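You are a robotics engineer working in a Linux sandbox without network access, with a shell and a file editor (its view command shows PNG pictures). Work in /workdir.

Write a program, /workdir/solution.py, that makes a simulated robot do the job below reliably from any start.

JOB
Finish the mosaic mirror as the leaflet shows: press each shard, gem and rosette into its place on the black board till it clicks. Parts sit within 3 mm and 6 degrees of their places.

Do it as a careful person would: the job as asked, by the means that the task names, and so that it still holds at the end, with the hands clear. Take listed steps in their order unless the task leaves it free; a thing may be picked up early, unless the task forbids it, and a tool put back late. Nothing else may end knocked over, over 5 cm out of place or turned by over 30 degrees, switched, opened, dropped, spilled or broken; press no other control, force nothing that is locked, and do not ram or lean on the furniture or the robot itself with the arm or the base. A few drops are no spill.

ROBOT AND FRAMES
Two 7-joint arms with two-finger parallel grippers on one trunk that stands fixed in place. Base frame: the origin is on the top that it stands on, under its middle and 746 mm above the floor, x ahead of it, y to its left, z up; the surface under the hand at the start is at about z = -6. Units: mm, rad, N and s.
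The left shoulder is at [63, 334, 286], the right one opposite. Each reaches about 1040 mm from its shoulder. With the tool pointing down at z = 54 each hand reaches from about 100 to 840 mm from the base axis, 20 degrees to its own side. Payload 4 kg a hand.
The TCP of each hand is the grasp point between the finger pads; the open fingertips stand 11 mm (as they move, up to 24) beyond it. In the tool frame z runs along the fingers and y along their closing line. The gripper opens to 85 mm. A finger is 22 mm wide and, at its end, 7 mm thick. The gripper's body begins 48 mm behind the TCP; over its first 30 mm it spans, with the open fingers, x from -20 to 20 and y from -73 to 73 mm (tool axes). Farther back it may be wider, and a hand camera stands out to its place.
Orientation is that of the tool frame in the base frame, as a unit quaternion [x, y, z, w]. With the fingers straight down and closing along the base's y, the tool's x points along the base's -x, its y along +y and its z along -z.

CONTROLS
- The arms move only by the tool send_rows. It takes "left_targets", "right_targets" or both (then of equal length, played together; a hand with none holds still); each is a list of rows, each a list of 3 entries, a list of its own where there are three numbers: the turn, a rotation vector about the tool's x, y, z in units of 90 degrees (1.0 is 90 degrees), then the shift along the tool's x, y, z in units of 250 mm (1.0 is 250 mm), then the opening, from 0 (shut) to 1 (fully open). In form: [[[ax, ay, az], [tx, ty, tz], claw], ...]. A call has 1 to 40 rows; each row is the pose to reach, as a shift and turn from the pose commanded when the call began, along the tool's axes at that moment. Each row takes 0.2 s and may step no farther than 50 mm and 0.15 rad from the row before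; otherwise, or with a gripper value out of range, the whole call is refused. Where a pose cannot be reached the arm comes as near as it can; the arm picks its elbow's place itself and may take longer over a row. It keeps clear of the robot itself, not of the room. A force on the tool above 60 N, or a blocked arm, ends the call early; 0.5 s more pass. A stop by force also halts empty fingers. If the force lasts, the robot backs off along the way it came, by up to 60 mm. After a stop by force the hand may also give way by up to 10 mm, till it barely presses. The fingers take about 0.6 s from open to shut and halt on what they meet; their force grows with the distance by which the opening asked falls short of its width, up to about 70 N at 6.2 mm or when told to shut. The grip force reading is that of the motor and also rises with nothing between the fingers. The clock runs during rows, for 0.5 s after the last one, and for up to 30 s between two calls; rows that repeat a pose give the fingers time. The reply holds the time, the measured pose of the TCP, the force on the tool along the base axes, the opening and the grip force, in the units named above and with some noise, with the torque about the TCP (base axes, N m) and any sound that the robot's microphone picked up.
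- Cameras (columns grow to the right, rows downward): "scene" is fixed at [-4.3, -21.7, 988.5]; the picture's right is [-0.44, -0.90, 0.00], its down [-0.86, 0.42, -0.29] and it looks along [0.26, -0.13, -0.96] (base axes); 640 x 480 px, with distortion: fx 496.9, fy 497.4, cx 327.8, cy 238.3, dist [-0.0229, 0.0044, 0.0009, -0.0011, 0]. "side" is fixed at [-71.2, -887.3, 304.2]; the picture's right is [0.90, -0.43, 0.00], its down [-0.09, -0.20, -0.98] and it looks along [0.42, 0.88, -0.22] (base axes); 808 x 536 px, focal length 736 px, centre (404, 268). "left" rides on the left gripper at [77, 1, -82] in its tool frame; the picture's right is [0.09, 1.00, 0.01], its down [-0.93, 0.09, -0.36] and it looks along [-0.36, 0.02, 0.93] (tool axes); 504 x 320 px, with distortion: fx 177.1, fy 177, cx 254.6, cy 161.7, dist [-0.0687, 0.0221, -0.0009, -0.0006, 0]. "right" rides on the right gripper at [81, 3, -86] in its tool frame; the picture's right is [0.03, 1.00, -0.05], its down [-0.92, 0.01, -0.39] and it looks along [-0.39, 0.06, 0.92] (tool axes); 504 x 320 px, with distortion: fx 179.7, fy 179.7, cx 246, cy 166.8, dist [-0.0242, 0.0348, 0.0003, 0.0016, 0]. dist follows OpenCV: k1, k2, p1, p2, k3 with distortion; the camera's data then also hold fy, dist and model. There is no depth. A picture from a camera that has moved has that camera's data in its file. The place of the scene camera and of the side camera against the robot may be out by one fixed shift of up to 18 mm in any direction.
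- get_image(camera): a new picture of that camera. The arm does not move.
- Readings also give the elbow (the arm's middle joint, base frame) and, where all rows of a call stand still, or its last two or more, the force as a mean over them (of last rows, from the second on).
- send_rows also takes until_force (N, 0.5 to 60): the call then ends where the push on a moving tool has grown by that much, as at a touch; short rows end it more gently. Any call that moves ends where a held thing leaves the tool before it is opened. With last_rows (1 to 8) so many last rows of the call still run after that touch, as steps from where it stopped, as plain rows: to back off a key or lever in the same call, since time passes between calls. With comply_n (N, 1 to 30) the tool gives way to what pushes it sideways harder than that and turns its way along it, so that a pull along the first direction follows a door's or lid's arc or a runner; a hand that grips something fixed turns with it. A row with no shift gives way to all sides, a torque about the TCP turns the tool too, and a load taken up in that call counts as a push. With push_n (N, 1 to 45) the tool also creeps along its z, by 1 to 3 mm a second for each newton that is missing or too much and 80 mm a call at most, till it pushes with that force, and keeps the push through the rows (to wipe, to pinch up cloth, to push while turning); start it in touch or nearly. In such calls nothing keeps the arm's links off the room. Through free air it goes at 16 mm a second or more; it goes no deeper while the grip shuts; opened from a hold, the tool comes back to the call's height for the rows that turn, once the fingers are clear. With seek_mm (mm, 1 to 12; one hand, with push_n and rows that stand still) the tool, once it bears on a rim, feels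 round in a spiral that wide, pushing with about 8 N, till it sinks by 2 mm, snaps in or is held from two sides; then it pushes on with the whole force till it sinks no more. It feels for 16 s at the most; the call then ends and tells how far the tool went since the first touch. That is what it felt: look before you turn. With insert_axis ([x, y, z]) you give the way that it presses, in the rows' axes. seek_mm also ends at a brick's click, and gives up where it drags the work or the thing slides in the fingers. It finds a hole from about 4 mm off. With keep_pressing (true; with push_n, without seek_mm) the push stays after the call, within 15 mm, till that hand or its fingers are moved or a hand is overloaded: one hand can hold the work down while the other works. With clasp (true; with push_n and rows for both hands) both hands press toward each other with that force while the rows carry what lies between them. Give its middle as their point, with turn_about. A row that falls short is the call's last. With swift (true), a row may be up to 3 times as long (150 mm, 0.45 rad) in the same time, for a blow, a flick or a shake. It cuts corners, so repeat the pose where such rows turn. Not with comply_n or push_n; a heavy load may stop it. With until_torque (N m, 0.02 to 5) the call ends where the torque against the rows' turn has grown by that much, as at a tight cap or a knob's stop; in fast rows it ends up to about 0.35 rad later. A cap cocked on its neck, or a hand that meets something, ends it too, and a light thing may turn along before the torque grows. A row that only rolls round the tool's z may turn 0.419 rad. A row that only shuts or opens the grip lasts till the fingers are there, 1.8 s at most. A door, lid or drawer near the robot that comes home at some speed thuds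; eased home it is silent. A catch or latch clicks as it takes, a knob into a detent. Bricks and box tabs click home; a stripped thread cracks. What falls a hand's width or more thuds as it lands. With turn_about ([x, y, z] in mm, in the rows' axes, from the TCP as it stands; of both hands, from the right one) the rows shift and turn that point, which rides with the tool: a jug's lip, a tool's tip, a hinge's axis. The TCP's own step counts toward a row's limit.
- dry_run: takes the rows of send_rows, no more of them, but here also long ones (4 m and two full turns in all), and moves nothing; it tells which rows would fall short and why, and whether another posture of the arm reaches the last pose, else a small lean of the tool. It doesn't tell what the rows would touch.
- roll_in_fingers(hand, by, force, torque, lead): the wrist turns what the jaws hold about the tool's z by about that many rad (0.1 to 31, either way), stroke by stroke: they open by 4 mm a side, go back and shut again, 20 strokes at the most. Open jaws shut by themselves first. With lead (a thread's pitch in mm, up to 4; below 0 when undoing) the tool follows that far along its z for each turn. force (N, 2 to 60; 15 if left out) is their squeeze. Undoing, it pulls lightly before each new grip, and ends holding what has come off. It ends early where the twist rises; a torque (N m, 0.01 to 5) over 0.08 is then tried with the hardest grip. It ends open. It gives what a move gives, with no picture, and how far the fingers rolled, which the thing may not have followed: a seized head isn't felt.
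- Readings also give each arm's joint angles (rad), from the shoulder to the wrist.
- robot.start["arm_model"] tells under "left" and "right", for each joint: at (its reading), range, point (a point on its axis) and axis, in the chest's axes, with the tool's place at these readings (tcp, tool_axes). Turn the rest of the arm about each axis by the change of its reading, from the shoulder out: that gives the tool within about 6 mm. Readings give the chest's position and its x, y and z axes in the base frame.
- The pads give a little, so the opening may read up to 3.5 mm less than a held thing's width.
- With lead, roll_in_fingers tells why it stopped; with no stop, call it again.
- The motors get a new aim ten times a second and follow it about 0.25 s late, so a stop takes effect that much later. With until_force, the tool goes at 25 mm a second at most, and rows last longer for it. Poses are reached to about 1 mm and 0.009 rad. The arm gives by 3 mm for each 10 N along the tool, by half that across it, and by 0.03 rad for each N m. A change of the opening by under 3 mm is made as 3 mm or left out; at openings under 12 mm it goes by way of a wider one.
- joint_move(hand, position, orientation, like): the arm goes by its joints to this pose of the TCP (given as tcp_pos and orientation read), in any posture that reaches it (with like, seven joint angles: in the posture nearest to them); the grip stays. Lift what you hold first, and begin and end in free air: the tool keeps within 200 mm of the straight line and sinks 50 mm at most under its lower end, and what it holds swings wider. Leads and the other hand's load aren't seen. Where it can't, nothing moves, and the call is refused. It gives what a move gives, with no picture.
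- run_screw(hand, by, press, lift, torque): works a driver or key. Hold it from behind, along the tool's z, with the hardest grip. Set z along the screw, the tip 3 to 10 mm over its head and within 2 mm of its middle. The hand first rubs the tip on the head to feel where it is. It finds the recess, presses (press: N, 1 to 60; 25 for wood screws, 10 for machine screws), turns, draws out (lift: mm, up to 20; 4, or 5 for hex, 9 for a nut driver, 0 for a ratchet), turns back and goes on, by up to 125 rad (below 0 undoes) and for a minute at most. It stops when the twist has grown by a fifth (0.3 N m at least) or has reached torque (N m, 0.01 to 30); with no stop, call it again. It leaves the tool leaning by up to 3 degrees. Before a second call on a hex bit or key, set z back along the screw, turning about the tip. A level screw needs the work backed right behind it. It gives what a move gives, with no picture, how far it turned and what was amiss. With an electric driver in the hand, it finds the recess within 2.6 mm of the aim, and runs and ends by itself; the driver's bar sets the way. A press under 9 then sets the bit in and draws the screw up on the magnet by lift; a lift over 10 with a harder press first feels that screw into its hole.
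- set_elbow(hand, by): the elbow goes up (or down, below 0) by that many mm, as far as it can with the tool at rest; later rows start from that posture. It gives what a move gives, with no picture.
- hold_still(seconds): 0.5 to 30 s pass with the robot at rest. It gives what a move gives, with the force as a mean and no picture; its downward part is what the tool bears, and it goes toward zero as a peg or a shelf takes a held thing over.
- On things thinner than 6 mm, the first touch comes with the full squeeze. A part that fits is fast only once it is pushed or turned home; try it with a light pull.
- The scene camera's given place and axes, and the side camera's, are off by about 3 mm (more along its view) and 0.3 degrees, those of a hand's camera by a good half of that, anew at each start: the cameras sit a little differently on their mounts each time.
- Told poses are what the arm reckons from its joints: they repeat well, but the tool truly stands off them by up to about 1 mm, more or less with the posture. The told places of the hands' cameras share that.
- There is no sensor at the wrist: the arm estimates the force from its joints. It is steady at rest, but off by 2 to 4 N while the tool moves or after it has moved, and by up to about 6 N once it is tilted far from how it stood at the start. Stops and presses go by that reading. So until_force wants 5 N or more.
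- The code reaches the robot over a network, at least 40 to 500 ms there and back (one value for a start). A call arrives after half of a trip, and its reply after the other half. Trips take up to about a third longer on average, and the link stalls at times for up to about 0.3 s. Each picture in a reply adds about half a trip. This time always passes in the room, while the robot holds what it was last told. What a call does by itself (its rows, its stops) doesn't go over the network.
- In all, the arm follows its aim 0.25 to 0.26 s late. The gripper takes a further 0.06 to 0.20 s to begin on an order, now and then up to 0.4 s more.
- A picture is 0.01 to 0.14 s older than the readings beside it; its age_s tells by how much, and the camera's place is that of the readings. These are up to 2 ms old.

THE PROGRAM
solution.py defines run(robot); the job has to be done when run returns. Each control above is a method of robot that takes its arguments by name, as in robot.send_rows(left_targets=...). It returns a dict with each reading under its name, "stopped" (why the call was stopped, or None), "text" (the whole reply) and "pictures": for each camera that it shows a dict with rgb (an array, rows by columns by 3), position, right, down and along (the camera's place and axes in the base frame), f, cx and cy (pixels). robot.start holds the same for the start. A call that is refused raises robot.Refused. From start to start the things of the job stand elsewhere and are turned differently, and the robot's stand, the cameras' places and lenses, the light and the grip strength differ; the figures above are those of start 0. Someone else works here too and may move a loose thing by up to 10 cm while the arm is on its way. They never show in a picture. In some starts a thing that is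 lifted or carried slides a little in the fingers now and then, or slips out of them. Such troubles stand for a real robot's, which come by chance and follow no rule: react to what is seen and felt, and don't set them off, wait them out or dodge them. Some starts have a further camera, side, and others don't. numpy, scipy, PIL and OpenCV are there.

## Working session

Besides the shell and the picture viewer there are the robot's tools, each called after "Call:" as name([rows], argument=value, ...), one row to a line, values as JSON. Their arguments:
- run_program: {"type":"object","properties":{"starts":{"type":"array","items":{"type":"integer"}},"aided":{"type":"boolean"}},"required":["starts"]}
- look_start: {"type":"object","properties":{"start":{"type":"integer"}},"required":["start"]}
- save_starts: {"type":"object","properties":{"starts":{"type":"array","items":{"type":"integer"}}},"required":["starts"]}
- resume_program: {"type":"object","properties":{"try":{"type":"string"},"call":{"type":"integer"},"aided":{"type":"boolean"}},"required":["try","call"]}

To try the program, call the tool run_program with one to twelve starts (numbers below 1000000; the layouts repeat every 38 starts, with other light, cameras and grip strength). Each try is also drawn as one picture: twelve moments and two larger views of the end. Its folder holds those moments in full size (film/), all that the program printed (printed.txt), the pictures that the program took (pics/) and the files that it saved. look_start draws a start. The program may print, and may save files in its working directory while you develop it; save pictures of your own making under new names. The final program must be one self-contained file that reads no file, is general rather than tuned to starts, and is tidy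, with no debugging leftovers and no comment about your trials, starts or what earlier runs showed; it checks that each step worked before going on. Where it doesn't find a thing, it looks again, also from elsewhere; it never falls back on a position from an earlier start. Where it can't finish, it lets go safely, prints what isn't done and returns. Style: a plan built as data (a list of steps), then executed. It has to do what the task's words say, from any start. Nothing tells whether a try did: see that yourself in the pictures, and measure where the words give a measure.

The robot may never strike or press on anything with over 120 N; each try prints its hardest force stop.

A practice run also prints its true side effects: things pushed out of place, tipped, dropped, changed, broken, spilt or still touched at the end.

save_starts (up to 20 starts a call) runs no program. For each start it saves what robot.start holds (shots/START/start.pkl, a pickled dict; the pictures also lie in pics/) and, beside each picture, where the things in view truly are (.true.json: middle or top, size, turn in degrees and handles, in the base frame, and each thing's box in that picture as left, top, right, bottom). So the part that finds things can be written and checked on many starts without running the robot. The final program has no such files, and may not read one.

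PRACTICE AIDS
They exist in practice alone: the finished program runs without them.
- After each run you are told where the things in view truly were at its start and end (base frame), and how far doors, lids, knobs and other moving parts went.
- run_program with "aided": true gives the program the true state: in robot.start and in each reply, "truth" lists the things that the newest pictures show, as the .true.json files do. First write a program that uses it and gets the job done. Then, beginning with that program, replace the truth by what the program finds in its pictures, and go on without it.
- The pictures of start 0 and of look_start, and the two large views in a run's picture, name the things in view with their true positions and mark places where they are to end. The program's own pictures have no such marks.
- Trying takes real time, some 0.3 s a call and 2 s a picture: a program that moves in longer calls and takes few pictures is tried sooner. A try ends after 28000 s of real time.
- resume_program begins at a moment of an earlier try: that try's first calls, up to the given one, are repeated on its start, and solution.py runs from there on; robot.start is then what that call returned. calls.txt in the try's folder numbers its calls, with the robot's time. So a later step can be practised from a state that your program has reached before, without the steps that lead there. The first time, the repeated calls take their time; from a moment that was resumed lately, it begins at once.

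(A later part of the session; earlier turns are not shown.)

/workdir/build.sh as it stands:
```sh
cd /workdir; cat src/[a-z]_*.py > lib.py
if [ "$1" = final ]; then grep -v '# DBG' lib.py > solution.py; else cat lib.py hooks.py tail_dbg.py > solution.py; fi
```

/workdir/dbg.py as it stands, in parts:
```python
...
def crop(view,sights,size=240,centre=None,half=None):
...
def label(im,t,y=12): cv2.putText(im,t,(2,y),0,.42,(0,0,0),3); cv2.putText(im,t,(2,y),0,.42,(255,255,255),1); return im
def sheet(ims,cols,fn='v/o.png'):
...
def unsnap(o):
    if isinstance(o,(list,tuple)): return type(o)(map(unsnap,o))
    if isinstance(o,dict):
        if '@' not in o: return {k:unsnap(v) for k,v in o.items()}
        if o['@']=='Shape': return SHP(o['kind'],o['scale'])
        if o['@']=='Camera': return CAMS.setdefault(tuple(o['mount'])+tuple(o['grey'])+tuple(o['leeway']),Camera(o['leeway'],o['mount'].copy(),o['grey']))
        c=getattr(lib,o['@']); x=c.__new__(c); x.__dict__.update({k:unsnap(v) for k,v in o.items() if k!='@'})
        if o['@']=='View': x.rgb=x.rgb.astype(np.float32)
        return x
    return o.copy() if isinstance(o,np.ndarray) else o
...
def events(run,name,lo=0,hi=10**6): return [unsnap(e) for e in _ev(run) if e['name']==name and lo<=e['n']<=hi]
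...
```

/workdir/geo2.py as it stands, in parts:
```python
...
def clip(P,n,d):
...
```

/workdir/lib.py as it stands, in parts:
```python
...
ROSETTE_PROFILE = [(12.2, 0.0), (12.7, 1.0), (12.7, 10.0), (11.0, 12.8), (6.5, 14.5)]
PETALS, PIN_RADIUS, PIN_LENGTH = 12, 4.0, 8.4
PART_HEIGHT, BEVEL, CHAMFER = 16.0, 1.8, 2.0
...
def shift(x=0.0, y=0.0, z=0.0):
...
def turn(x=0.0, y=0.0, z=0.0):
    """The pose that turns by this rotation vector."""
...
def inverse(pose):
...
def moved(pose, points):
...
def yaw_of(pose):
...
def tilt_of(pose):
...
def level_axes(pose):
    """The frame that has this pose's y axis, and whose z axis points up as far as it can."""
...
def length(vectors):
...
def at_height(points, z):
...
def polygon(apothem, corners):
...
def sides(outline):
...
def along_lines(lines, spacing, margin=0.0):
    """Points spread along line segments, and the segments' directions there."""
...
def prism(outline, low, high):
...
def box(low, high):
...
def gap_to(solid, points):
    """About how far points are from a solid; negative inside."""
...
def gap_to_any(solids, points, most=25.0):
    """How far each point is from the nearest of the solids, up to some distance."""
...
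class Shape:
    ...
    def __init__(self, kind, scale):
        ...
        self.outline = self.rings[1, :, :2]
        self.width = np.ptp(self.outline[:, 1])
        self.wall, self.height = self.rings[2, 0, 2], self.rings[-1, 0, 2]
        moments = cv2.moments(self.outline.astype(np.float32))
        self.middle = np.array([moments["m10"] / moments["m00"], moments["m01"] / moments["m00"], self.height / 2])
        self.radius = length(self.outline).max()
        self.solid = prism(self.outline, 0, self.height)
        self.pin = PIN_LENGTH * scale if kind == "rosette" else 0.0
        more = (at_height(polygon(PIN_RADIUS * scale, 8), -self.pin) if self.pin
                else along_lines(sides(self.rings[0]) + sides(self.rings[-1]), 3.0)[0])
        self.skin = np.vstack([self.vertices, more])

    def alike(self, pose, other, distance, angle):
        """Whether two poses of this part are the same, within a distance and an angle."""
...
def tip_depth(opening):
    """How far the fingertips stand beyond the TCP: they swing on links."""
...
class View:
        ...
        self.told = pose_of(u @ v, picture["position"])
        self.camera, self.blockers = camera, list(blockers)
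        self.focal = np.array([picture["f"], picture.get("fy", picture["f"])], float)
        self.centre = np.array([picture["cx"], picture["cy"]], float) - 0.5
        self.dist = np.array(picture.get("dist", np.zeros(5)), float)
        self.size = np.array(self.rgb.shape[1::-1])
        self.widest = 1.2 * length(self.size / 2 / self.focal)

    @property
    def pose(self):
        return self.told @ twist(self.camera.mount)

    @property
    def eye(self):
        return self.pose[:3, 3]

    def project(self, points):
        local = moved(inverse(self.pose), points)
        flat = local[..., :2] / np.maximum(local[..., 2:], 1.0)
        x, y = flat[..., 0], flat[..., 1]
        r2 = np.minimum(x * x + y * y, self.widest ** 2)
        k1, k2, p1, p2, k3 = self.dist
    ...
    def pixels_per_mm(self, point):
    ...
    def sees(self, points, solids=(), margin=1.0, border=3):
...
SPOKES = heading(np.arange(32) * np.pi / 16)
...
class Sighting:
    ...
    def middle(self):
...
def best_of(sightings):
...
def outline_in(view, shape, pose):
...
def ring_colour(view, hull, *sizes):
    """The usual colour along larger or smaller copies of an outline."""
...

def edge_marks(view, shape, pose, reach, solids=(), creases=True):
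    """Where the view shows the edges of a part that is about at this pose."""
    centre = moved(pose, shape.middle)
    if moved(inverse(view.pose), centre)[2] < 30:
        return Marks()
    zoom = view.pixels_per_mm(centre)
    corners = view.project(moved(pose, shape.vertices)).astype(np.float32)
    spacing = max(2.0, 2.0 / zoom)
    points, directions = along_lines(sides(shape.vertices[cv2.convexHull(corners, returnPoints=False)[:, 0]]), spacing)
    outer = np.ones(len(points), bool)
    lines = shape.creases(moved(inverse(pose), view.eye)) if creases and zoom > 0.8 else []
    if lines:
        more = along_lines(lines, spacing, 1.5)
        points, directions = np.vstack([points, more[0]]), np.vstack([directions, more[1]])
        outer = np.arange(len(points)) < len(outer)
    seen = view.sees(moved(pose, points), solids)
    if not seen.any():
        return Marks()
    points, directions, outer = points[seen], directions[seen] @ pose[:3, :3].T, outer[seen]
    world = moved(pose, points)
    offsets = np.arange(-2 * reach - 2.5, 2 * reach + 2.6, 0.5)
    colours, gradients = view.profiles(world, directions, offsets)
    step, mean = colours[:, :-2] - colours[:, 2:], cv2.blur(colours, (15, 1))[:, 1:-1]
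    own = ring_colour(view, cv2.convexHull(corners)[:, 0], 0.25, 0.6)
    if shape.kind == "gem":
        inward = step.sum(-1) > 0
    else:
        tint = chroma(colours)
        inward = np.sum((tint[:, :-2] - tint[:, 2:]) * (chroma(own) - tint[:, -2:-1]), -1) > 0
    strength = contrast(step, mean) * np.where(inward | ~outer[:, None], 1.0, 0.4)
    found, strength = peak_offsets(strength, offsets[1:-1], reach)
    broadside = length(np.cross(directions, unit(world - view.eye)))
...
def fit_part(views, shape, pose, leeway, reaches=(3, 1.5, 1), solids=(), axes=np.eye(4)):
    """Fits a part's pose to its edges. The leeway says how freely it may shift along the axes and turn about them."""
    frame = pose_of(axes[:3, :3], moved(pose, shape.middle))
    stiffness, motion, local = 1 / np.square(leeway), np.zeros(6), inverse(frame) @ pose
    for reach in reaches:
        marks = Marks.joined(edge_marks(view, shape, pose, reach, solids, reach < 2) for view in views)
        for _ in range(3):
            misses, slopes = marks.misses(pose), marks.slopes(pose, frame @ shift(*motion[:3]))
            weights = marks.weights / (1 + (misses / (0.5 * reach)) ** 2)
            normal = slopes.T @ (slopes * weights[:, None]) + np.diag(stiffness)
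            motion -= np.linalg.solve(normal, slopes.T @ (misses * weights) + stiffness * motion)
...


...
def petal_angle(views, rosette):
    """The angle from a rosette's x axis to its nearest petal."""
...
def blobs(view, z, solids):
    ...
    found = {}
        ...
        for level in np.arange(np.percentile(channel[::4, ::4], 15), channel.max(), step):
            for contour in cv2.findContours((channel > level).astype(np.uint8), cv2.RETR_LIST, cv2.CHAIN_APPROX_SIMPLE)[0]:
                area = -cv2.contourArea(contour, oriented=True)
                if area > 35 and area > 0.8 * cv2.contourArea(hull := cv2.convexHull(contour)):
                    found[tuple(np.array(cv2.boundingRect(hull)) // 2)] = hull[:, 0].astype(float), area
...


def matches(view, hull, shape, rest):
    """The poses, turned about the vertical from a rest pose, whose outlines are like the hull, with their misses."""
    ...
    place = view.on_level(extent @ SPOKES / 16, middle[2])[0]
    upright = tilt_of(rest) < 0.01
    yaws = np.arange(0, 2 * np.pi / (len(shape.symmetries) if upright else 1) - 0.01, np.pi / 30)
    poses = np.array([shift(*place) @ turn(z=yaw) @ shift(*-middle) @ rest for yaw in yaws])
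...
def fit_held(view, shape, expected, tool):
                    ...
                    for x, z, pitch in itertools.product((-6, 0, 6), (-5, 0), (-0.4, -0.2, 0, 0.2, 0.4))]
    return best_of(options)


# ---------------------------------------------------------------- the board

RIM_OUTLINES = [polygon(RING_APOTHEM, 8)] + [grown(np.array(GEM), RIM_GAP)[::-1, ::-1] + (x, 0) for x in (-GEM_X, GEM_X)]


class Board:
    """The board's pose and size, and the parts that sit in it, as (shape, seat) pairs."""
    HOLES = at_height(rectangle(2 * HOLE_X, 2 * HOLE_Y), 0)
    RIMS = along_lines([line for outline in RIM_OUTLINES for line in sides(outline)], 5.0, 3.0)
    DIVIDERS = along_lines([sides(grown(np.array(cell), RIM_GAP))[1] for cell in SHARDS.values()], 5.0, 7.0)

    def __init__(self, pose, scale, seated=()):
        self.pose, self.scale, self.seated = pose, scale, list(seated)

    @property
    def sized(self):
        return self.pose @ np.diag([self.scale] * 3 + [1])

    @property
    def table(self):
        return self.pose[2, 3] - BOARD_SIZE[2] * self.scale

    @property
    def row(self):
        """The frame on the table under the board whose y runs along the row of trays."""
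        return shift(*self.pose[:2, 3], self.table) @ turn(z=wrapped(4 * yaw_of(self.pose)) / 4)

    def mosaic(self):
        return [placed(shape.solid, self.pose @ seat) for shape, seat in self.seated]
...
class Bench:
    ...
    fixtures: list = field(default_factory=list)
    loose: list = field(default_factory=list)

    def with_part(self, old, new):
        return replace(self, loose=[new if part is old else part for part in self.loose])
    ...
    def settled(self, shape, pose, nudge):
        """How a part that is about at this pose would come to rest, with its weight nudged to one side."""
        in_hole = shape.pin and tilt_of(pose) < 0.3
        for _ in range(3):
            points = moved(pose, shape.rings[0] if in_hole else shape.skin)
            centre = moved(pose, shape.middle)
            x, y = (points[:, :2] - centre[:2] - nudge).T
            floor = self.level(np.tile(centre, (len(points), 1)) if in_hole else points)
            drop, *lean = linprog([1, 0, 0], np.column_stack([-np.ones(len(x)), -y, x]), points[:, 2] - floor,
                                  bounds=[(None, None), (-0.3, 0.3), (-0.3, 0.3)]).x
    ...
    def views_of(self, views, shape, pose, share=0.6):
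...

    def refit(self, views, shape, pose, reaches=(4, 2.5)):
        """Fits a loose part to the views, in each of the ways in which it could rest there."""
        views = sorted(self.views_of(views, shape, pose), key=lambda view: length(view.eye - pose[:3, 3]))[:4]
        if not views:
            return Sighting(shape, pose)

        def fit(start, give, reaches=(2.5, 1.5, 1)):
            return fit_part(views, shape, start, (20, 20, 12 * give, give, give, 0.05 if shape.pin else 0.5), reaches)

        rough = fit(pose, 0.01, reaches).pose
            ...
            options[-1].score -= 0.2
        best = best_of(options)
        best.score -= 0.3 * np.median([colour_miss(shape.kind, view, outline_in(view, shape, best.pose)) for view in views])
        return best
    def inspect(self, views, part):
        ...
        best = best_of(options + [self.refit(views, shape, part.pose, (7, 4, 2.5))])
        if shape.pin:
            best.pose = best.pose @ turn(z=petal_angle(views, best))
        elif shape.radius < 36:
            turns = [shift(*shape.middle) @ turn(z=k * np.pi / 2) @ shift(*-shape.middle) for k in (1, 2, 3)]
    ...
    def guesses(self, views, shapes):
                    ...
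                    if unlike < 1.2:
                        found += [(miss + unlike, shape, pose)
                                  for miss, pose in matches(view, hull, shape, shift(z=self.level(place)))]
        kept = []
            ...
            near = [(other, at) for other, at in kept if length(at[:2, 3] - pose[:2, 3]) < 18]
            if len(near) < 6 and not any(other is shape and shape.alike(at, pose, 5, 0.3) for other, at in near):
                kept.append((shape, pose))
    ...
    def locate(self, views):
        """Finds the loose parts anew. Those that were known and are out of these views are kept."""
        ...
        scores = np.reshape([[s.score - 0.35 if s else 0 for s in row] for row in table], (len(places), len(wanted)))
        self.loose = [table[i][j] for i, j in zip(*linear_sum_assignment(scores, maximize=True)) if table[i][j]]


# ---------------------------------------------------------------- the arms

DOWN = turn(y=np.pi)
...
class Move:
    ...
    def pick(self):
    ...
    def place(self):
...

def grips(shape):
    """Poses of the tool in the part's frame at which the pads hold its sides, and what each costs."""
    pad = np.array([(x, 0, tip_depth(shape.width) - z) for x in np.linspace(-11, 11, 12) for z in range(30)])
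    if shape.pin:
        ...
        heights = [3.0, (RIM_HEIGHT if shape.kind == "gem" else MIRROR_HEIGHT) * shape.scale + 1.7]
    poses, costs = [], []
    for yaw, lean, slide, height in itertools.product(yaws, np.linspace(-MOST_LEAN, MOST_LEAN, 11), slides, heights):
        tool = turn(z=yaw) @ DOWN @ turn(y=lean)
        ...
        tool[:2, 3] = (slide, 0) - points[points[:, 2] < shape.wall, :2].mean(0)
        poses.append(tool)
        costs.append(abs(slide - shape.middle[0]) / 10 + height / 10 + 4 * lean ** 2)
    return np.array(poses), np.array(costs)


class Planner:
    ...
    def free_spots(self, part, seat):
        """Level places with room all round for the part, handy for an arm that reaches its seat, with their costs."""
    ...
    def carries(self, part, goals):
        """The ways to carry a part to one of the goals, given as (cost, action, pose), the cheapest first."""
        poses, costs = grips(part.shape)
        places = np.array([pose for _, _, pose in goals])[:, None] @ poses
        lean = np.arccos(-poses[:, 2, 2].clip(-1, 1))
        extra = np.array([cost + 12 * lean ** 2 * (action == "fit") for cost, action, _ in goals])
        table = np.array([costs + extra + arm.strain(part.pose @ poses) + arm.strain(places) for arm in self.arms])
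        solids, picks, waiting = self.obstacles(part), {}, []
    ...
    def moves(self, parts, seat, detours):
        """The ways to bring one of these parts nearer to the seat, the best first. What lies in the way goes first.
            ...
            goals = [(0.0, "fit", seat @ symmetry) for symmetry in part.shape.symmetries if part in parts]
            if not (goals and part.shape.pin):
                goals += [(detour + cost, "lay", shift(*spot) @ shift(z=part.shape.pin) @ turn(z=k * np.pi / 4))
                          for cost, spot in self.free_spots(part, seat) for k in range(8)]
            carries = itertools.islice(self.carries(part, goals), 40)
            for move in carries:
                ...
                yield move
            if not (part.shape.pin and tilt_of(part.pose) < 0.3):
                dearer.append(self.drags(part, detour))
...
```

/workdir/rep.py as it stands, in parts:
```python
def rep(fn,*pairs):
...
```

Call:
run_program(starts=[0,2,7])

```text
start 0: the program ran to its end; ended at 366 s after 188 calls; force stops 0; side effects: none; picture: runs/014_start0/film.png
truly, at the start (base frame, mm): black mirror board middle [249.0, -120.0, 3.0], turned -81.0 degrees; blue shard middle [319.0, 121.0, 13.0], turned 99.0 degrees; yellow shard middle [94.0, 69.0, 1.0], turned 18.0 degrees; pink shard middle [325.0, -438.0, 13.0], turned -166.0 degrees; teal shard middle [255.0, -445.0, 13.0], turned 113.0 degrees; orange shard middle [200.0, -359.0, 13.0], turned -23.0 degrees; purple shard middle [406.0, -350.0, 13.0], turned 161.0 degrees; green shard middle [283.0, 218.0, 13.0], turned 44.0 degrees; red shard middle [115.0, 201.0, 9.0], turned -135.0 degrees; white gem middle [375.0, 172.0, 13.0], turned -18.0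 degrees; white gem middle [305.0, -315.0, 13.0], turned 156.0 degrees; gold rosette middle [354.0, 248.0, 9.0], turned 6.0 degrees; gold rosette middle [404.0, -293.0, 9.0], turned -51.0 degrees; gold rosette middle [372.0, 107.0, 9.0], turned -103.0 degrees; gold rosette middle [432.0, -432.0, 9.0], turned -106.0 degrees; mirror leaflet middle [568.0, -108.0, 127.0], turned -84.0 degrees
truly, at the end (base frame, mm): black mirror board middle [342.0, -85.0, 3.0], turned -78.0 degrees; blue shard middle [319.0, 121.0, 13.0], turned 99.0 degrees; yellow shard middle [94.0, 69.0, 1.0], turned 18.0 degrees; pink shard middle [325.0, -438.0, 13.0], turned -166.0 degrees; teal shard middle [255.0, -445.0, 13.0], turned 113.0 degrees; orange shard middle [200.0, -359.0, 13.0], turned -23.0 degrees; purple shard middle [406.0, -350.0, 13.0], turned 161.0 degrees; green shard middle [283.0, 218.0, 13.0], turned 44.0 degrees; red shard middle [115.0, 201.0, 9.0], turned -135.0 degrees; white gem middle [375.0, 172.0, 13.0], turned -18.0 degrees; white gem middle [305.0, -315.0, 13.0], turned 156.0 degrees; gold rosette middle [349.0, 204.0, 16.0], turned -3.0 degrees; gold rosette middle [404.0, -294.0, 9.0], turned -44.0 degrees; gold rosette middle [372.0, 108.0, 9.0], turned -88.0 degrees; gold rosette middle [433.0, -433.0, 9.0], turned -113.0 degrees; blue shorts middle [368.0, 427.0, 32.0], its own corners (two of the hem, then the upper outer ends) [[373.0, 473.0, 0.0], [245.0, 450.0, -1.0], [258.0, 346.0, 4.0], [408.0, 337.0, 0.0]], the middle of its top edge [295.0, 398.0, 0.0], 18% lying open
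[28] find: the board is not where it seemed to be
[188] The mosaic mirror is finished.

start 2: the program ran to its end; ended at 373 s after 195 calls; force stops 0; side effects: none; picture: runs/014_start2/film.png
truly, at the start (base frame, mm): black mirror board middle [309.0, 47.0, 4.0], turned 7.0 degrees; blue shard middle [411.0, -159.0, 16.0], turned 133.0 degrees; yellow shard middle [254.0, 209.0, 16.0], turned -23.0 degrees; pink shard middle [384.0, -288.0, 16.0], turned 46.0 degrees; teal shard middle [309.0, -306.0, 16.0], turned -91.0 degrees; orange shard middle [184.0, -222.0, 3.0], turned 19.0 degrees; purple shard middle [435.0, 331.0, 16.0], turned -115.0 degrees; green shard middle [333.0, 360.0, 16.0], turned 9.0 degrees; red shard middle [183.0, 419.0, 14.0], turned -20.0 degrees; white gem middle [339.0, 248.0, 16.0], turned 71.0 degrees; white gem middle [506.0, -200.0, 16.0], turned 114.0 degrees; gold rosette middle [417.0, 398.0, 11.0], turned 65.0 degrees; gold rosette middle [480.0, -147.0, 11.0], turned 143.0 degrees; gold rosette middle [435.0, 237.0, 11.0], turned 107.0 degrees; gold rosette middle [497.0, -308.0, 11.0], turned 68.0 degrees; second shard tray middle [381.0, -239.0, 1.0], turned -84.0 degrees
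truly, at the end (base frame, mm): black mirror board middle [309.0, 47.0, 4.0], turned 7.0 degrees; blue shard middle [411.0, -159.0, 16.0], turned 133.0 degrees; yellow shard middle [254.0, 209.0, 16.0], turned -23.0 degrees; pink shard middle [384.0, -288.0, 16.0], turned 46.0 degrees; teal shard middle [309.0, -306.0, 16.0], turned -91.0 degrees; orange shard middle [184.0, -222.0, 3.0], turned 19.0 degrees; purple shard middle [435.0, 331.0, 16.0], turned -115.0 degrees; green shard middle [333.0, 360.0, 16.0], turned 9.0 degrees; red shard middle [183.0, 419.0, 14.0], turned -20.0 degrees; white gem middle [339.0, 248.0, 16.0], turned 71.0 degrees; white gem middle [478.0, -141.0, 16.0], turned 100.0 degrees; gold rosette middle [457.0, 263.0, 19.0], turned 85.0 degrees; gold rosette middle [356.0, -132.0, 19.0], turned 120.0 degrees; gold rosette middle [188.0, 209.0, 21.0], turned -134.0 degrees; gold rosette middle [493.0, -180.0, 19.0], turned 35.0 degrees
[195] The mosaic mirror is finished.

start 7: the program ran to its end; ended at 264 s after 160 calls; force stops 0; side effects: none; picture: runs/014_start7/film.png
truly, at the start (base frame, mm): black mirror board middle [322.0, -98.0, 4.0], turned -69.0 degrees; blue shard middle [434.0, -296.0, 14.0], turned 143.0 degrees; yellow shard middle [265.0, 104.0, 14.0], turned -133.0 degrees; pink shard middle [333.0, 230.0, 14.0], turned -82.0 degrees; teal shard middle [329.0, -409.0, 14.0], turned 46.0 degrees; orange shard middle [276.0, -352.0, 13.0], turned 141.0 degrees; purple shard middle [336.0, 159.0, 14.0], turned 66.0 degrees; green shard middle [431.0, -413.0, 14.0], turned -89.0 degrees; red shard middle [152.0, 190.0, 8.0], turned 74.0 degrees; white gem middle [414.0, 216.0, 14.0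], turned -177.0 degrees; white gem middle [557.0, -315.0, 3.0], turned 166.0 degrees; gold rosette middle [387.0, 280.0, 10.0], turned -55.0 degrees; gold rosette middle [484.0, -260.0, 10.0], turned 45.0 degrees; gold rosette middle [430.0, 148.0, 10.0], turned 114.0 degrees; gold rosette middle [519.0, -393.0, 10.0], turned -69.0 degrees; blue shorts middle [358.0, 458.0, 33.0], its own corners (two of the hem, then the upper outer ends) [[357.0, 504.0, 1.0], [233.0, 464.0, 1.0], [260.0, 363.0, 5.0], [410.0, 374.0, 2.0]], the middle of its top edge [289.0, 419.0, 1.0], 18% lying open
truly, at the end (base frame, mm): black mirror board middle [322.0, -98.0, 4.0], turned -69.0 degrees; blue shard middle [434.0, -296.0, 14.0], turned 143.0 degrees; yellow shard middle [265.0, 104.0, 14.0], turned -133.0 degrees; pink shard middle [332.0, 230.0, 14.0], turned -82.0 degrees; teal shard middle [329.0, -409.0, 14.0], turned 46.0 degrees; orange shard middle [276.0, -352.0, 13.0], turned 141.0 degrees; purple shard middle [336.0, 159.0, 14.0], turned 66.0 degrees; green shard middle [431.0, -413.0, 14.0], turned -89.0 degrees; red shard middle [152.0, 190.0, 8.0], turned 74.0 degrees; white gem middle [414.0, 216.0, 14.0], turned -177.0 degrees; white gem middle [557.0, -315.0, 3.0], turned 166.0 degrees; gold rosette middle [380.0, 299.0, 17.0], turned -60.0 degrees; gold rosette middle [443.0, -262.0, 18.0], turned -86.0 degrees; gold rosette middle [435.0, 102.0, 6.0], turned -94.0 degrees; gold rosette middle [520.0, -393.0, 10.0], turned -66.0 degrees; blue shorts middle [358.0, 458.0, 33.0], its own corners (two of the hem, then the upper outer ends) [[357.0, 504.0, 1.0], [233.0, 464.0, 1.0], [260.0, 363.0, 5.0], [410.0, 374.0, 2.0]], the middle of its top edge [289.0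, 419.0, 1.0], 18% lying open
[160] The mosaic mirror is finished.
```

```bash
cd /workdir && python brief.py 014 | cut -c1-150; cat > t23.py <<'EOF'
from dbg import *
T={'014_start0':[(349,204,16),(404,-294,9)],'014_start2':[(457,263,19),(356,-132,19),(188,209,21),(493,-180,19)],'014_start7':[(380,299,17),(443,-262,18),(435,102,6)]}
ims=[]
for r,P in T.items():
    e=events(r,'locate')[-1]; b,views=e['after']
    for p in P:
        p=np.array(p,float); vs=sorted([v for v in views if v.sees(p[None])[0]],key=lambda v:length(v.eye-p))[:2]
        for v in vs: ims.append(label(crop(v,[],200,v.project(p),35*v.pixels_per_mm(p)),r[-2:]+str(p)))
sheet(ims,6)
EOF
python t23.py
```

```text
runs/014_start0 
[28]find: the board is not where it seemed to be
[105]dropped 0 1 6
[122]dropped 1 2 7
[139]dropped 2 3 11
[157]dropped 3 1 13
[188]The mosaic mirror is finished.
[188]cpu 37 s
runs/014_start2 
[76]dropped 0 7 12
[94]dropped 1 5 12
[109]dropped 2 4 12
[127]dropped 3 5 13
[195]The mosaic mirror is finished.
[195]cpu 64 s
runs/014_start7 
[79]dropped 0 2 8
[94]dropped 1 3 7
[111]dropped 2 0 13
[129]dropped 3 0 16
[160]The mosaic mirror is finished.
[160]cpu 37 s
```

View /workdir/v/o.png

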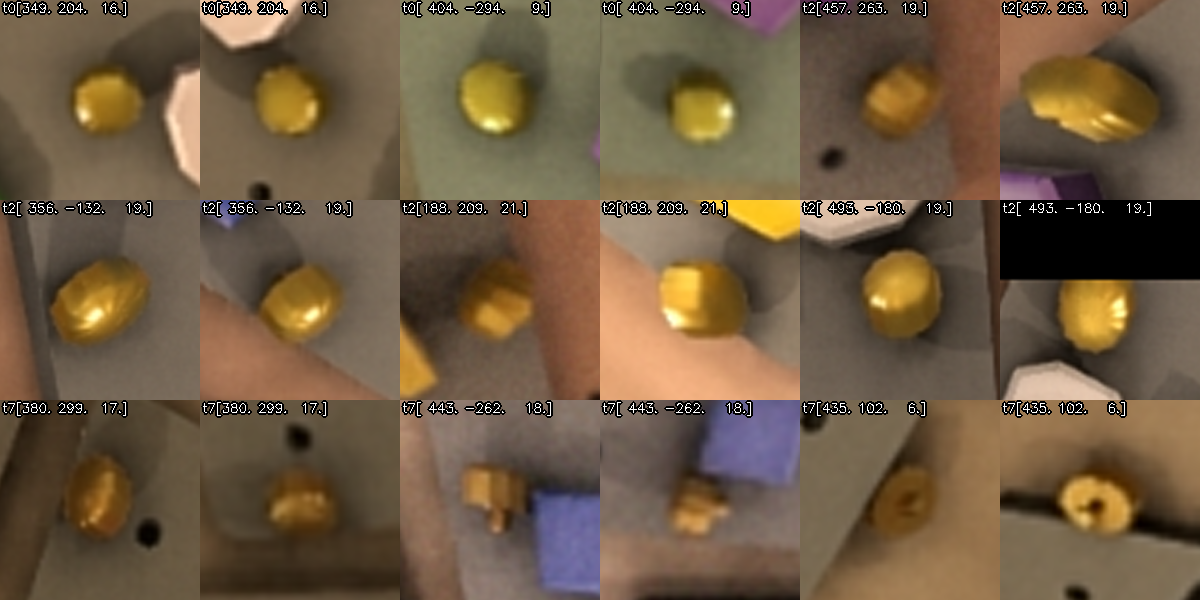

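```bash
cd /workdir && python - <<'EOF'
from rep import rep
rep('src/a_kit.py',
"""        more = (at_height(polygon(PIN_RADIUS * scale, 8), -self.pin) if self.pin
                else along_lines(sides(self.rings[0]) + sides(self.rings[-1]), 3.0)[0])
        self.skin = np.vstack([self.vertices, more])
""","""        self.pin_vertices = np.vstack([at_height(polygon(PIN_RADIUS * scale, 12), z) for z in (0, -self.pin)])
        more = self.pin_vertices if self.pin else along_lines(sides(self.rings[0]) + sides(self.rings[-1]), 3.0)[0]
        self.skin = np.vstack([self.vertices, more])
        tilts = [turn(y=tilt) for tilt in (ROSETTE_TILTS if self.pin else [0.0])]
        self.rests = [shift(z=-moved(tilt, self.skin)[:, 2].min()) @ tilt for tilt in tilts]
""",
"""PETALS, PIN_RADIUS""","""ROSETTE_TILTS = (0.0, 0.8, np.pi / 2, np.pi)  # out of a hole: on its pin, on pin and rim, on its side, on its face
PETALS, PIN_RADIUS""")
rep('src/c_parts.py',
"""def edge_marks(view""","""def contour(view, shape, pose, spacing):
    \"\"\"Points of a part that form its outline in a view, and the outline's directions. A tilted rosette shows its pin.\"\"\"
    bodies = [shape.vertices] + [shape.pin_vertices] * bool(shape.pin and tilt_of(pose) > 0.3)
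    corners = [view.project(moved(pose, body)).astype(np.float32) for body in bodies]
    hulls = [cv2.convexHull(pixels, returnPoints=False)[:, 0] for pixels in corners]
    lines = [np.array(along_lines(sides(body[hull]), spacing)) for body, hull in zip(bodies, hulls)]
    for k, other in itertools.permutations(range(len(bodies)), 2):
        pixels = at_height(view.project(moved(pose, lines[k][0])), 0)
        lines[k] = lines[k][:, gap_to(prism(corners[other][hulls[other]], -1, 1), pixels) > 0.5]
    return np.concatenate(lines, 1)


def edge_marks(view""",
"""    corners = view.project(moved(pose, shape.vertices)).astype(np.float32)
    spacing = max(2.0, 2.0 / zoom)
    points, directions = along_lines(sides(shape.vertices[cv2.convexHull(corners, returnPoints=False)[:, 0]]), spacing)
""","""    spacing = max(2.0, 2.0 / zoom)
    points, directions = contour(view, shape, pose, spacing)
""",
"ring_colour(view, cv2.convexHull(corners)[:, 0], 0.25, 0.6)","ring_colour(view, outline_in(view, shape, pose), 0.25, 0.6)",
"""            for contour in cv2.findContours((channel > level).astype(np.uint8), cv2.RETR_LIST, cv2.CHAIN_APPROX_SIMPLE)[0]:
                area = -cv2.contourArea(contour, oriented=True)
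                if area > 35 and area > 0.8 * cv2.contourArea(hull := cv2.convexHull(contour)):""",
"""            for border in cv2.findContours((channel > level).astype(np.uint8), cv2.RETR_LIST, cv2.CHAIN_APPROX_SIMPLE)[0]:
                area = -cv2.contourArea(border, oriented=True)
                if area > 35 and area > 0.8 * cv2.contourArea(hull := cv2.convexHull(border)):""",
"""    upright = tilt_of(rest) < 0.01
""","""    upright = abs(rest[2, 2]) > 0.99
""")
rep('src/e_room.py',
"""    loose: list = field(default_factory=list)
""","""    loose: list = field(default_factory=list)
    sockets: list = field(default_factory=list)  # the holes in the trays in which the rosettes stood
""",
"""    def refit(self, views, shape, pose, reaches=(4, 2.5)):
        \"\"\"Fits a loose part to the views, in each of the ways in which it could rest there.\"\"\"
        views = sorted(self.views_of(views, shape, pose), key=lambda view: length(view.eye - pose[:3, 3]))[:4]
        if not views:
            return Sighting(shape, pose)

        def fit(start, give, reaches=(2.5, 1.5, 1)):
            return fit_part(views, shape, start, (20, 20, 12 * give, give, give, 0.05 if shape.pin else 0.5), reaches)
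""","""    def fit_tile(self, views, shape, pose, reaches):
        \"\"\"Fits a shard or a gem to the views: lying flat, or in each way in which it could lean there.\"\"\"
        def fit(start, give, reaches=(2.5, 1.5, 1)):
            return fit_part(views, shape, start, (20, 20, 12 * give, give, give, 0.5), reaches)
""",
"""        best = best_of(options)
        best.score -= 0.3""","""        return best_of(options)

    def fit_rosette(self, views, shape, pose, reaches):
        \"\"\"Fits a rosette to the views: with its pin in a hole, or in each way in which it could lie outside of one.\"\"\"
        def fit(rest, yaw, level):
            start = shift(*rough.middle[:2], level) @ turn(z=yaw) @ shift(-moved(rest, shape.middle)[0]) @ rest
            return fit_part(views, shape, start, (20, 20, 1e-3, 1e-4, 1e-4, 0.01 + 0.3 * abs(rest[2, 0])), (2.5, 1.5, 1))

        rough = fit_part(views, shape, pose, (20, 20, 0.5, 1e-4, 1e-4, 0.01), reaches)
        level = self.level(rough.middle)
        holes = np.vstack([moved(self.board.sized, Board.HOLES), *self.sockets])
        at_hole = len(self.sockets) < len(shape.seats) or length((holes - rough.middle)[:, :2]).min() < 6
        sunk = fit(np.eye(4), yaw_of(pose), level)
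        if rough.score < 0.25 or at_hole and sunk.score > 0.8:
            return sunk
        options = [fit(rest, yaw, level) for rest in shape.rests
                   for yaw in yaw_of(pose) + np.arange(8 if abs(rest[2, 2]) < 0.99 else 1) * np.pi / 4]
        for option in sorted(options, key=lambda option: -option.score)[:3]:
            leeway = (20, 20, 5, 1e-4, 1e-4 + 0.05 * abs(option.pose[2, 0]), 0.1)
            options.append(fit_part(views, shape, option.pose, leeway, axes=level_axes(option.pose)))
            options[-1].score -= 0.08
        lying = best_of(options)
        return sunk if sunk.score - lying.score > (-0.1 if at_hole else 0.15) else lying

    def refit(self, views, shape, pose, reaches=(4, 2.5)):
        \"\"\"Fits a loose part that is about at this pose to the nearest views that show it.\"\"\"
        views = sorted(self.views_of(views, shape, pose), key=lambda view: length(view.eye - pose[:3, 3]))[:4]
        if not views:
            return Sighting(shape, pose)
        best = (self.fit_rosette if shape.pin else self.fit_tile)(views, shape, pose, reaches)
        best.score -= 0.3""",
"""        if shape.pin:
            best.pose = best.pose @ turn(z=petal_angle(views, best))
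        elif shape.radius < 36:""","""        if shape.pin and tilt_of(best.pose) < 0.3:
            best.pose = best.pose @ turn(z=petal_angle(views, best))
        if not shape.pin and shape.radius < 36:""",
"""                        found += [(miss + unlike, shape, pose)
                                  for miss, pose in matches(view, hull, shape, shift(z=self.level(place)))]""",
"""                        found += [(miss + unlike + 0.5 * (rest[2, 3] > 0), shape, pose)
                                  for rest in [np.eye(4)] + shape.rests[1:3]
                                  for miss, pose in matches(view, hull, shape, shift(z=self.level(place)) @ rest)]""",
"""            if len(near) < 6 and not any(other is shape and shape.alike(at, pose, 5, 0.3) for other, at in near):""",
"""            same = [at for other, at in near if other is shape]
            if len(near) < 6 and not (shape.pin and len(same) > 1) and not any(shape.alike(at, pose, 5, 0.3) for at in same):""",
"""maximize=True)) if table[i][j]]
""","""maximize=True)) if table[i][j]]
        if len(self.sockets) < len(Board.HOLES):
            self.sockets = [part.pose[:3, 3] for part in self.loose if part.shape.pin]
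""",
"""        in_hole = shape.pin and tilt_of(pose) < 0.3
        for _ in range(3):
            points = moved(pose, shape.rings[0] if in_hole else shape.skin)
            centre = moved(pose, shape.middle)
            x, y = (points[:, :2] - centre[:2] - nudge).T
            floor = self.level(np.tile(centre, (len(points), 1)) if in_hole else points)
            drop, *lean = linprog([1, 0, 0], np.column_stack([-np.ones(len(x)), -y, x]), points[:, 2] - floor,""",
"""        for _ in range(3):
            points, centre = moved(pose, shape.skin), moved(pose, shape.middle)
            x, y = (points[:, :2] - centre[:2] - nudge).T
            drop, *lean = linprog([1, 0, 0], np.column_stack([-np.ones(len(x)), -y, x]), points[:, 2] - self.level(points),""")
EOF
sh build.sh; python undefined.py lib.py
cat > t23.py <<'EOF'
from dbg import *
import time
np.set_printoptions(precision=1)
T={'014_start0':[(349,204,16),(404,-294,9)],'014_start2':[(457,263,19),(356,-132,19),(188,209,21),(493,-180,19)],'014_start7':[(380,299,17),(443,-262,18),(435,102,6)]}
ims=[]
for r,P in T.items():
    E=events(r,'locate'); b,views=E[0]['args']; b.sockets=[]; t=time.process_time(); b.locate(views); s=b.sockets
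    print(r,len(b.loose),round(time.process_time()-t),'s',[(round(float(p.score),2),round(float(p.pose[2,3]-b.level(p.middle)))) for p in b.loose if p.shape.pin])
    b,views=E[-1]['args']; b.sockets=s; t=time.process_time(); b.locate(views); print(len(b.loose),round(time.process_time()-t),'s')
    for q in b.loose:
        if q.shape.pin: print('  ',q.middle,round(q.score,2),round(tilt_of(q.pose),2),round(moved(q.pose,q.shape.skin)[:,2].min()-b.level(q.middle),1))
    for p in P:
        p=np.array(p,float); vs=sorted([v for v in views if v.sees(p[None])[0]],key=lambda v:length(v.eye-p))[:2]
        for v in vs:
            im=crop(v,[],200,v.project(p),35*v.pixels_per_mm(p))
            for q in b.loose:
                for u in (v.project(moved(q.pose,contour(v,q.shape,q.pose,2)[0]))-v.project(p))*100/35/v.pixels_per_mm(p)+100: cv2.circle(im,tuple(int(x) for x in u),1,(255,255,0),-1)
            ims.append(label(im,r[-2:]+str(p)))
sheet(ims,6)
EOF
python t23.py
```

```text
014_start0 14 23 s [(0.91, 0), (0.9, 0), (0.87, 0), (0.86, 0)]
14 21 s
   [ 404.5 -293.8   12.4] 0.91 0.0 -7.7
   [350.2 204.5  20. ] 0.9 0.0 0.0
   [372.7 108.6  12.4] 0.88 0.0 -7.7
   [ 433.8 -432.7   12.4] 0.87 0.0 -7.7
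014_start2 14 16 s [(0.92, 0), (0.91, 0), (0.91, 0), (0.89, 0)]
14 49 s
   [ 492.5 -177.    21.6] 0.75 0.8 -0.0
   [ 354.4 -130.    21.6] 0.75 0.8 -0.0
   [189.9 207.2  20.4] 0.71 1.57 -0.0
   [458.  262.1  21.6] 0.68 0.8 -0.0
014_start7 14 22 s [(0.93, 0), (0.92, 0), (0.91, 0), (0.88, 0)]
14 32 s
   [ 519.9 -393.    13.1] 0.9 0.0 -7.4
   [378.8 299.1  18.9] 0.79 0.8 -0.0
   [433.  101.9   8. ] 0.73 0.8 -0.0
   [ 446.3 -260.9   18. ] 0.72 1.57 0.0
```

View /workdir/v/o.png

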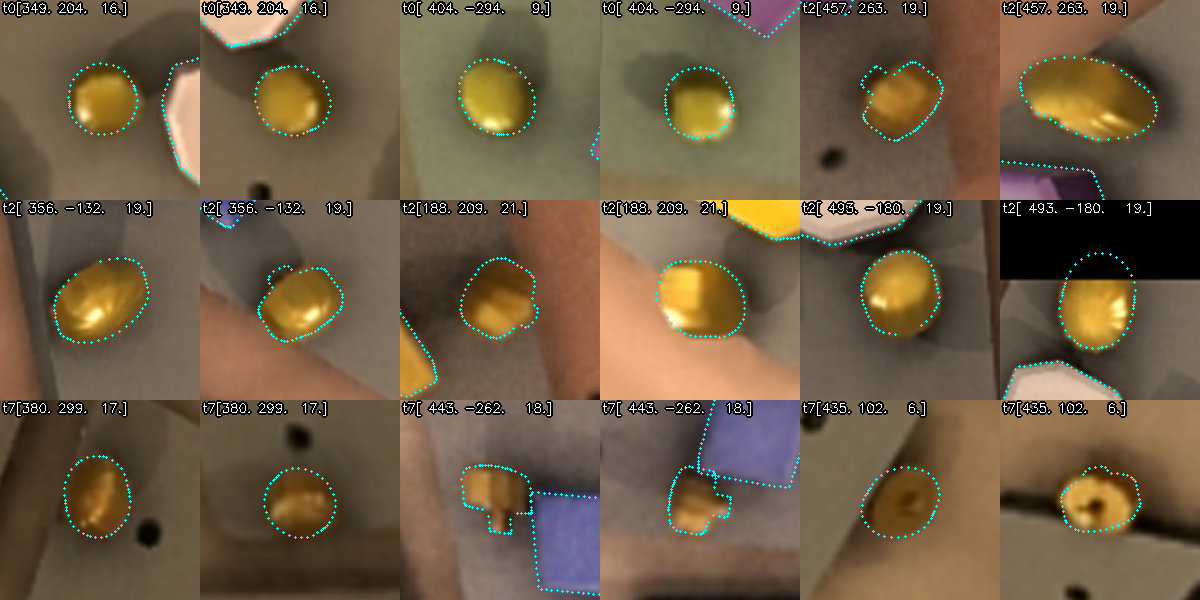

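```bash
cd /workdir && python - <<'EOF'
from rep import rep
rep('src/g_plan.py',
'''def grips(shape):
    """Poses of the tool in the part's frame at which the pads hold its sides, and what each costs."""
''','''def turning_grips(shape):
    """Grips from all round the level axis of a rosette that has fallen over, and what each costs."""
    pad = box((-11, -1, -30), (11, 1, tip_depth(shape.width)))
    flank = np.linspace((0, 0, 1), (0, 0, shape.wall), 10)
    for yaw, lean, slide, depth in itertools.product((0, np.pi), np.arange(32) * np.pi / 16, (-7, -3.5, 0, 3.5, 7), (0.5, 2.5, 4.5)):
        tool = shift(*flank.mean(0)) @ turn(z=yaw) @ DOWN @ turn(y=lean) @ shift(slide, 0, depth - tip_depth(shape.width))
        uncovered = np.mean(gap_to(pad, moved(inverse(tool), flank)) > 0)
        if uncovered < 0.45:
            yield tool, 4 * uncovered + abs(slide) / 10


def upright_grips(shape):
    """Grips from above, and what each costs."""
''',
"""    poses, costs = [], []
    for yaw, lean, slide, height""","""    for yaw, lean, slide, height""",
"""        poses.append(tool)
        costs.append(abs(slide - shape.middle[0]) / 10 + height / 10 + 4 * lean ** 2)
    return np.array(poses), np.array(costs)
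""","""        yield tool, abs(slide - shape.middle[0]) / 10 + height / 10 + 4 * lean ** 2


def grips(part):
    \"\"\"Poses of the tool in the part's frame at which the pads hold its sides, and their costs.\"\"\"
    poses, costs = zip(*(turning_grips if part.toppled else upright_grips)(part.shape))
    return np.array(poses), np.array(costs)
""",
"""        poses, costs = grips(part.shape)
        places = np.array([pose for _, _, pose in goals])[:, None] @ poses
        lean = np.arccos(-poses[:, 2, 2].clip(-1, 1))
        extra = np.array([cost + 12 * lean ** 2 * (action == "fit") for cost, action, _ in goals])
""","""        poses, costs = grips(part)
        ends = np.array([part.pose] + [pose for _, _, pose in goals])
        places, lean = ends[1:, None] @ poses, np.arccos(-poses[:, 2, 2].clip(-1, 1))
        extra = np.array([cost + 12 * lean ** 2 * (action == "fit") for cost, action, _ in goals])
        if part.toppled:
            tips = (ends[:, 2] @ poses @ [(-11, 11), (0, 0), [tip_depth(part.shape.width)] * 2, (1, 1)]).min(-1).T
            grounded = tips < self.bench.level(ends[:, :3] @ (*part.shape.middle, 1))[:, None] + 1.5
            extra[grounded[0] | grounded[1:]] = np.inf
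""",
"""        poses, costs = grips(part.shape)
        solids, skin""","""        poses, costs = grips(part)
        solids, skin""",
"""            if not (goals and part.shape.pin):
                goals += [(detour + cost, "lay", shift(*spot) @ shift(z=part.shape.pin) @ turn(z=k * np.pi / 4))
                          for cost, spot in self.free_spots(part, seat) for k in range(8)]
""","""            if part.toppled or not (goals and part.shape.pin):
                rests = part.shape.rests[1:3] if part.shape.pin else part.shape.rests
                goals += [(detour + cost + 3 * tilt_of(rest), "lay", shift(*spot) @ turn(z=k * np.pi / 4) @ rest)
                          for cost, spot in self.free_spots(part, seat) for k in range(8) for rest in rests]
""",
"""            if not (part.shape.pin and tilt_of(part.pose) < 0.3):""","""            if part.toppled or not part.shape.pin:""")
rep('src/c_parts.py',"""    @property
    def solid(self):""","""    @property
    def toppled(self):
        return self.shape.kind == "rosette" and tilt_of(self.pose) > 0.3

    @property
    def solid(self):""",
"[shape.pin_vertices] * bool(shape.pin and tilt_of(pose) > 0.3)","[shape.pin_vertices] * bool(Sighting(shape, pose).toppled)",
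"A tilted rosette","A toppled rosette")
rep('src/e_room.py',"if shape.pin and tilt_of(best.pose) < 0.3:","if shape.pin and not best.toppled:")
EOF
sh build.sh; python undefined.py lib.py
cat > t24.py <<'EOF'
"""offline planning for toppled rosettes"""
from dbg import *
import time,sys
np.set_printoptions(precision=1)
rng=np.random.default_rng(1)
for r in ('014_start0','014_start2','014_start7'):
    e=events(r,'moves')[0]; st=e['args'][0]; b,arms=st['bench'],st['arms']
    shape=b.shapes['rosette']; b.loose=[p for p in b.loose if p.shape.pin][:2]
    for k in range(6):
        p=b.loose[0]; rest=shape.rests[1+k%3]; seat=b.board.pose@shape.seats[k%4]
        while True:
            xy=np.array([rng.uniform(200,480),rng.uniform(-350,350),0])
            if np.ptp(b.level(xy+at_height(SPOKES*14,0)))<1 and gap_to_any(b.fixtures,xy+[[0,0,20]],99)[0]>40: break
        p.pose=shift(*xy[:2],b.level(xy))@turn(z=rng.uniform(0,6.3))@rest
        out=f'{r[-1]} {xy[:2]} tilt {tilt_of(p.pose):.1f}:'
        for d in range(6):
            t=time.process_time(); m=next(Planner(b,arms).moves([p],seat,d),None)
            if m is None: out+=' NONE'; break
            out+=f' {m.action} {m.arm.side[0]} c{m.cost:.1f} L{np.arccos(-m.pick[2,2]):.1f}/{np.arccos(-m.place[2,2]):.1f} ->{tilt_of(m.goal):.1f} ({time.process_time()-t:.0f}s)'
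            p.pose=m.goal
            if m.action=='fit': break
        print(out,flush=True)
EOF
python t24.py
```

```text
0 [ 353.9 -330.7] tilt 0.8: fit r c3.2 L0.8/0.0 ->0.0 (0s)Traceback (most recent call last):
  File "/workdir/t24.py", line 17, in <module>
    t=time.process_time(); m=next(Planner(b,arms).moves([p],seat,d),None)
                             ~~~~^^^^^^^^^^^^^^^^^^^^^^^^^^^^^^^^^^^^^^^^
  File "/workdir/lib.py", line 1489, in moves
    yield from heapq.merge(*dearer)
    h_append([next(), order * direction, next])
              ~~~~^^
  File "/workdir/lib.py", line 1455, in drags
    after = Planner(self.bench.with_part(part, there), self.arms)
                    ~~~~~~~~~~~~~~~~~~~~^^^^^^^^^^^^^
  File "/workdir/lib.py", line 871, in with_part
    return replace(self, loose=[new if part is old else part for part in self.loose])
    return _replace(obj, **changes)
    changes[f.name] = getattr(self, f.name)
                      ~~~~~~~^^^^^^^^^^^^^^
AttributeError: 'Bench' object has no attribute 'sockets'
```

```bash
cd /workdir && sed -i "s/        if o\['@'\]=='View': x.rgb/        if o['@']=='Bench': x.__dict__.setdefault('sockets',[])\n&/" dbg.py && python t24.py
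```

```text
0 [ 353.9 -330.7] tilt 0.8: fit r c3.2 L0.8/0.0 ->0.0 (0s)
0 [ 350.7 -119.2] tilt 1.6: drag l c5.6 L0.0/0.0 ->1.6 (1s) drag l c10.6 L0.0/0.0 ->1.6 (1s) drag l c15.6 L0.0/0.0 ->1.6 (1s) drag l c20.6 L0.0/0.0 ->1.6 (1s) drag l c25.6 L0.0/0.0 ->1.6 (1s) drag l c30.6 L0.0/0.0 ->1.6 (1s)
0 [284.9 -32.6] tilt 3.1: drag l c5.8 L0.0/0.0 ->3.1 (1s) drag l c10.6 L0.0/0.0 ->3.1 (1s) drag l c15.7 L0.0/0.0 ->3.1 (1s) drag l c20.6 L0.0/0.0 ->3.1 (1s) drag l c26.0 L0.0/0.0 ->3.1 (1s) drag l c30.8 L0.0/0.0 ->3.1 (1s)
0 [ 312.9 -207.6] tilt 0.8: fit l c3.2 L0.8/0.0 ->0.0 (0s)
0 [ 410.1 -153.7] tilt 1.6: drag r c5.6 L0.0/0.0 ->1.6 (1s) drag r c10.7 L0.0/0.0 ->1.6 (1s) drag r c15.8 L0.0/0.0 ->1.6 (1s) drag l c20.7 L0.0/0.0 ->1.6 (1s) drag r c25.8 L0.0/0.0 ->1.6 (1s) drag r c30.9 L0.0/0.0 ->1.6 (1s)
0 [232.4  86.4] tilt 3.1: drag l c5.9 L0.0/0.0 ->3.1 (1s) drag l c10.7 L0.0/0.0 ->3.1 (1s) drag l c15.6 L0.0/0.0 ->3.1 (1s) drag l c20.8 L0.0/0.0 ->3.1 (1s) drag l c25.8 L0.0/0.0 ->3.1 (1s) drag l c30.8 L0.0/0.0 ->3.1 (1s)
2 [371.6 292.1] tilt 0.8: fit l c3.6 L0.8/0.0 ->0.0 (0s)
2 [217.5  98.9] tilt 1.6: drag r c5.6 L0.0/0.0 ->1.6 (1s) drag r c10.6 L0.0/0.0 ->1.6 (1s) drag r c15.7 L0.0/0.0 ->1.6 (1s) fit l c17.2 L0.6/1.0 ->0.0 (0s)
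2 [ 366.  -167.9] tilt 3.1: drag r c5.9 L0.0/0.0 ->3.1 (1s) drag r c10.9 L0.0/0.0 ->3.1 (1s) drag r c15.9 L0.0/0.0 ->3.1 (1s) drag r c20.9 L0.0/0.0 ->3.1 (1s) drag r c25.9 L0.0/0.0 ->3.1 (1s) drag r c30.9 L0.0/0.0 ->3.1 (1s)
2 [342.7   7.6] tilt 0.8: fit l c2.9 L0.8/0.0 ->0.0 (0s)
2 [241.4 223.7] tilt 1.6: drag r c5.5 L0.0/0.0 ->1.6 (1s) drag r c10.5 L0.0/0.0 ->1.6 (1s) drag r c15.5 L0.0/0.0 ->1.6 (1s) fit r c17.2 L0.6/1.0 ->0.0 (0s)
2 [ 420.4 -215.9] tilt 3.1: drag l c5.9 L0.0/0.0 ->3.1 (1s) drag l c10.9 L0.0/0.0 ->3.1 (1s) drag l c15.9 L0.0/0.0 ->3.1 (1s) drag l c20.9 L0.0/0.0 ->3.1 (1s) drag l c25.9 L0.0/0.0 ->3.1 (1s) drag l c30.9 L0.0/0.0 ->3.1 (1s)
7 [445.4 -19.7] tilt 0.8: fit l c2.9 L0.8/0.0 ->0.0 (0s)
7 [401.6 234.9] tilt 1.6: drag l c5.7 L0.0/0.0 ->1.6 (1s) drag r c10.7 L0.0/0.0 ->1.6 (1s) drag r c15.7 L0.0/0.0 ->1.6 (1s) drag r c20.7 L0.0/0.0 ->1.6 (1s) drag r c25.7 L0.0/0.0 ->1.6 (1s) drag l c30.7 L0.0/0.0 ->1.6 (1s)
7 [260.3  97.5] tilt 3.1: drag r c5.8 L0.0/0.0 ->3.1 (1s) drag r c10.6 L0.0/0.0 ->3.1 (1s) drag l c15.6 L0.0/0.0 ->3.1 (1s) drag l c20.8 L0.0/0.0 ->3.1 (1s) drag l c25.7 L0.0/0.0 ->3.1 (1s) drag l c30.5 L0.0/0.0 ->3.1 (1s)
7 [ 469.8 -244.6] tilt 0.8: fit l c2.9 L0.8/0.0 ->0.0 (0s)
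7 [450.5 -54.1] tilt 1.6: drag r c5.5 L0.0/0.0 ->1.6 (1s) drag r c10.5 L0.0/0.0 ->1.6 (1s) drag r c15.6 L0.0/0.0 ->1.6 (1s) drag r c20.6 L0.0/0.0 ->1.6 (1s) drag r c25.6 L0.0/0.0 ->1.6 (1s) drag l c30.6 L0.0/0.0 ->1.6 (1s)
7 [268.8 188. ] tilt 3.1: drag r c5.8 L0.0/0.0 ->3.1 (1s) drag r c10.8 L0.0/0.0 ->3.1 (1s) drag r c15.8 L0.0/0.0 ->3.1 (1s) drag r c20.8 L0.0/0.0 ->3.1 (1s) drag r c25.6 L0.0/0.0 ->3.1 (1s) drag r c30.6 L0.0/0.0 ->3.1 (1s)
```

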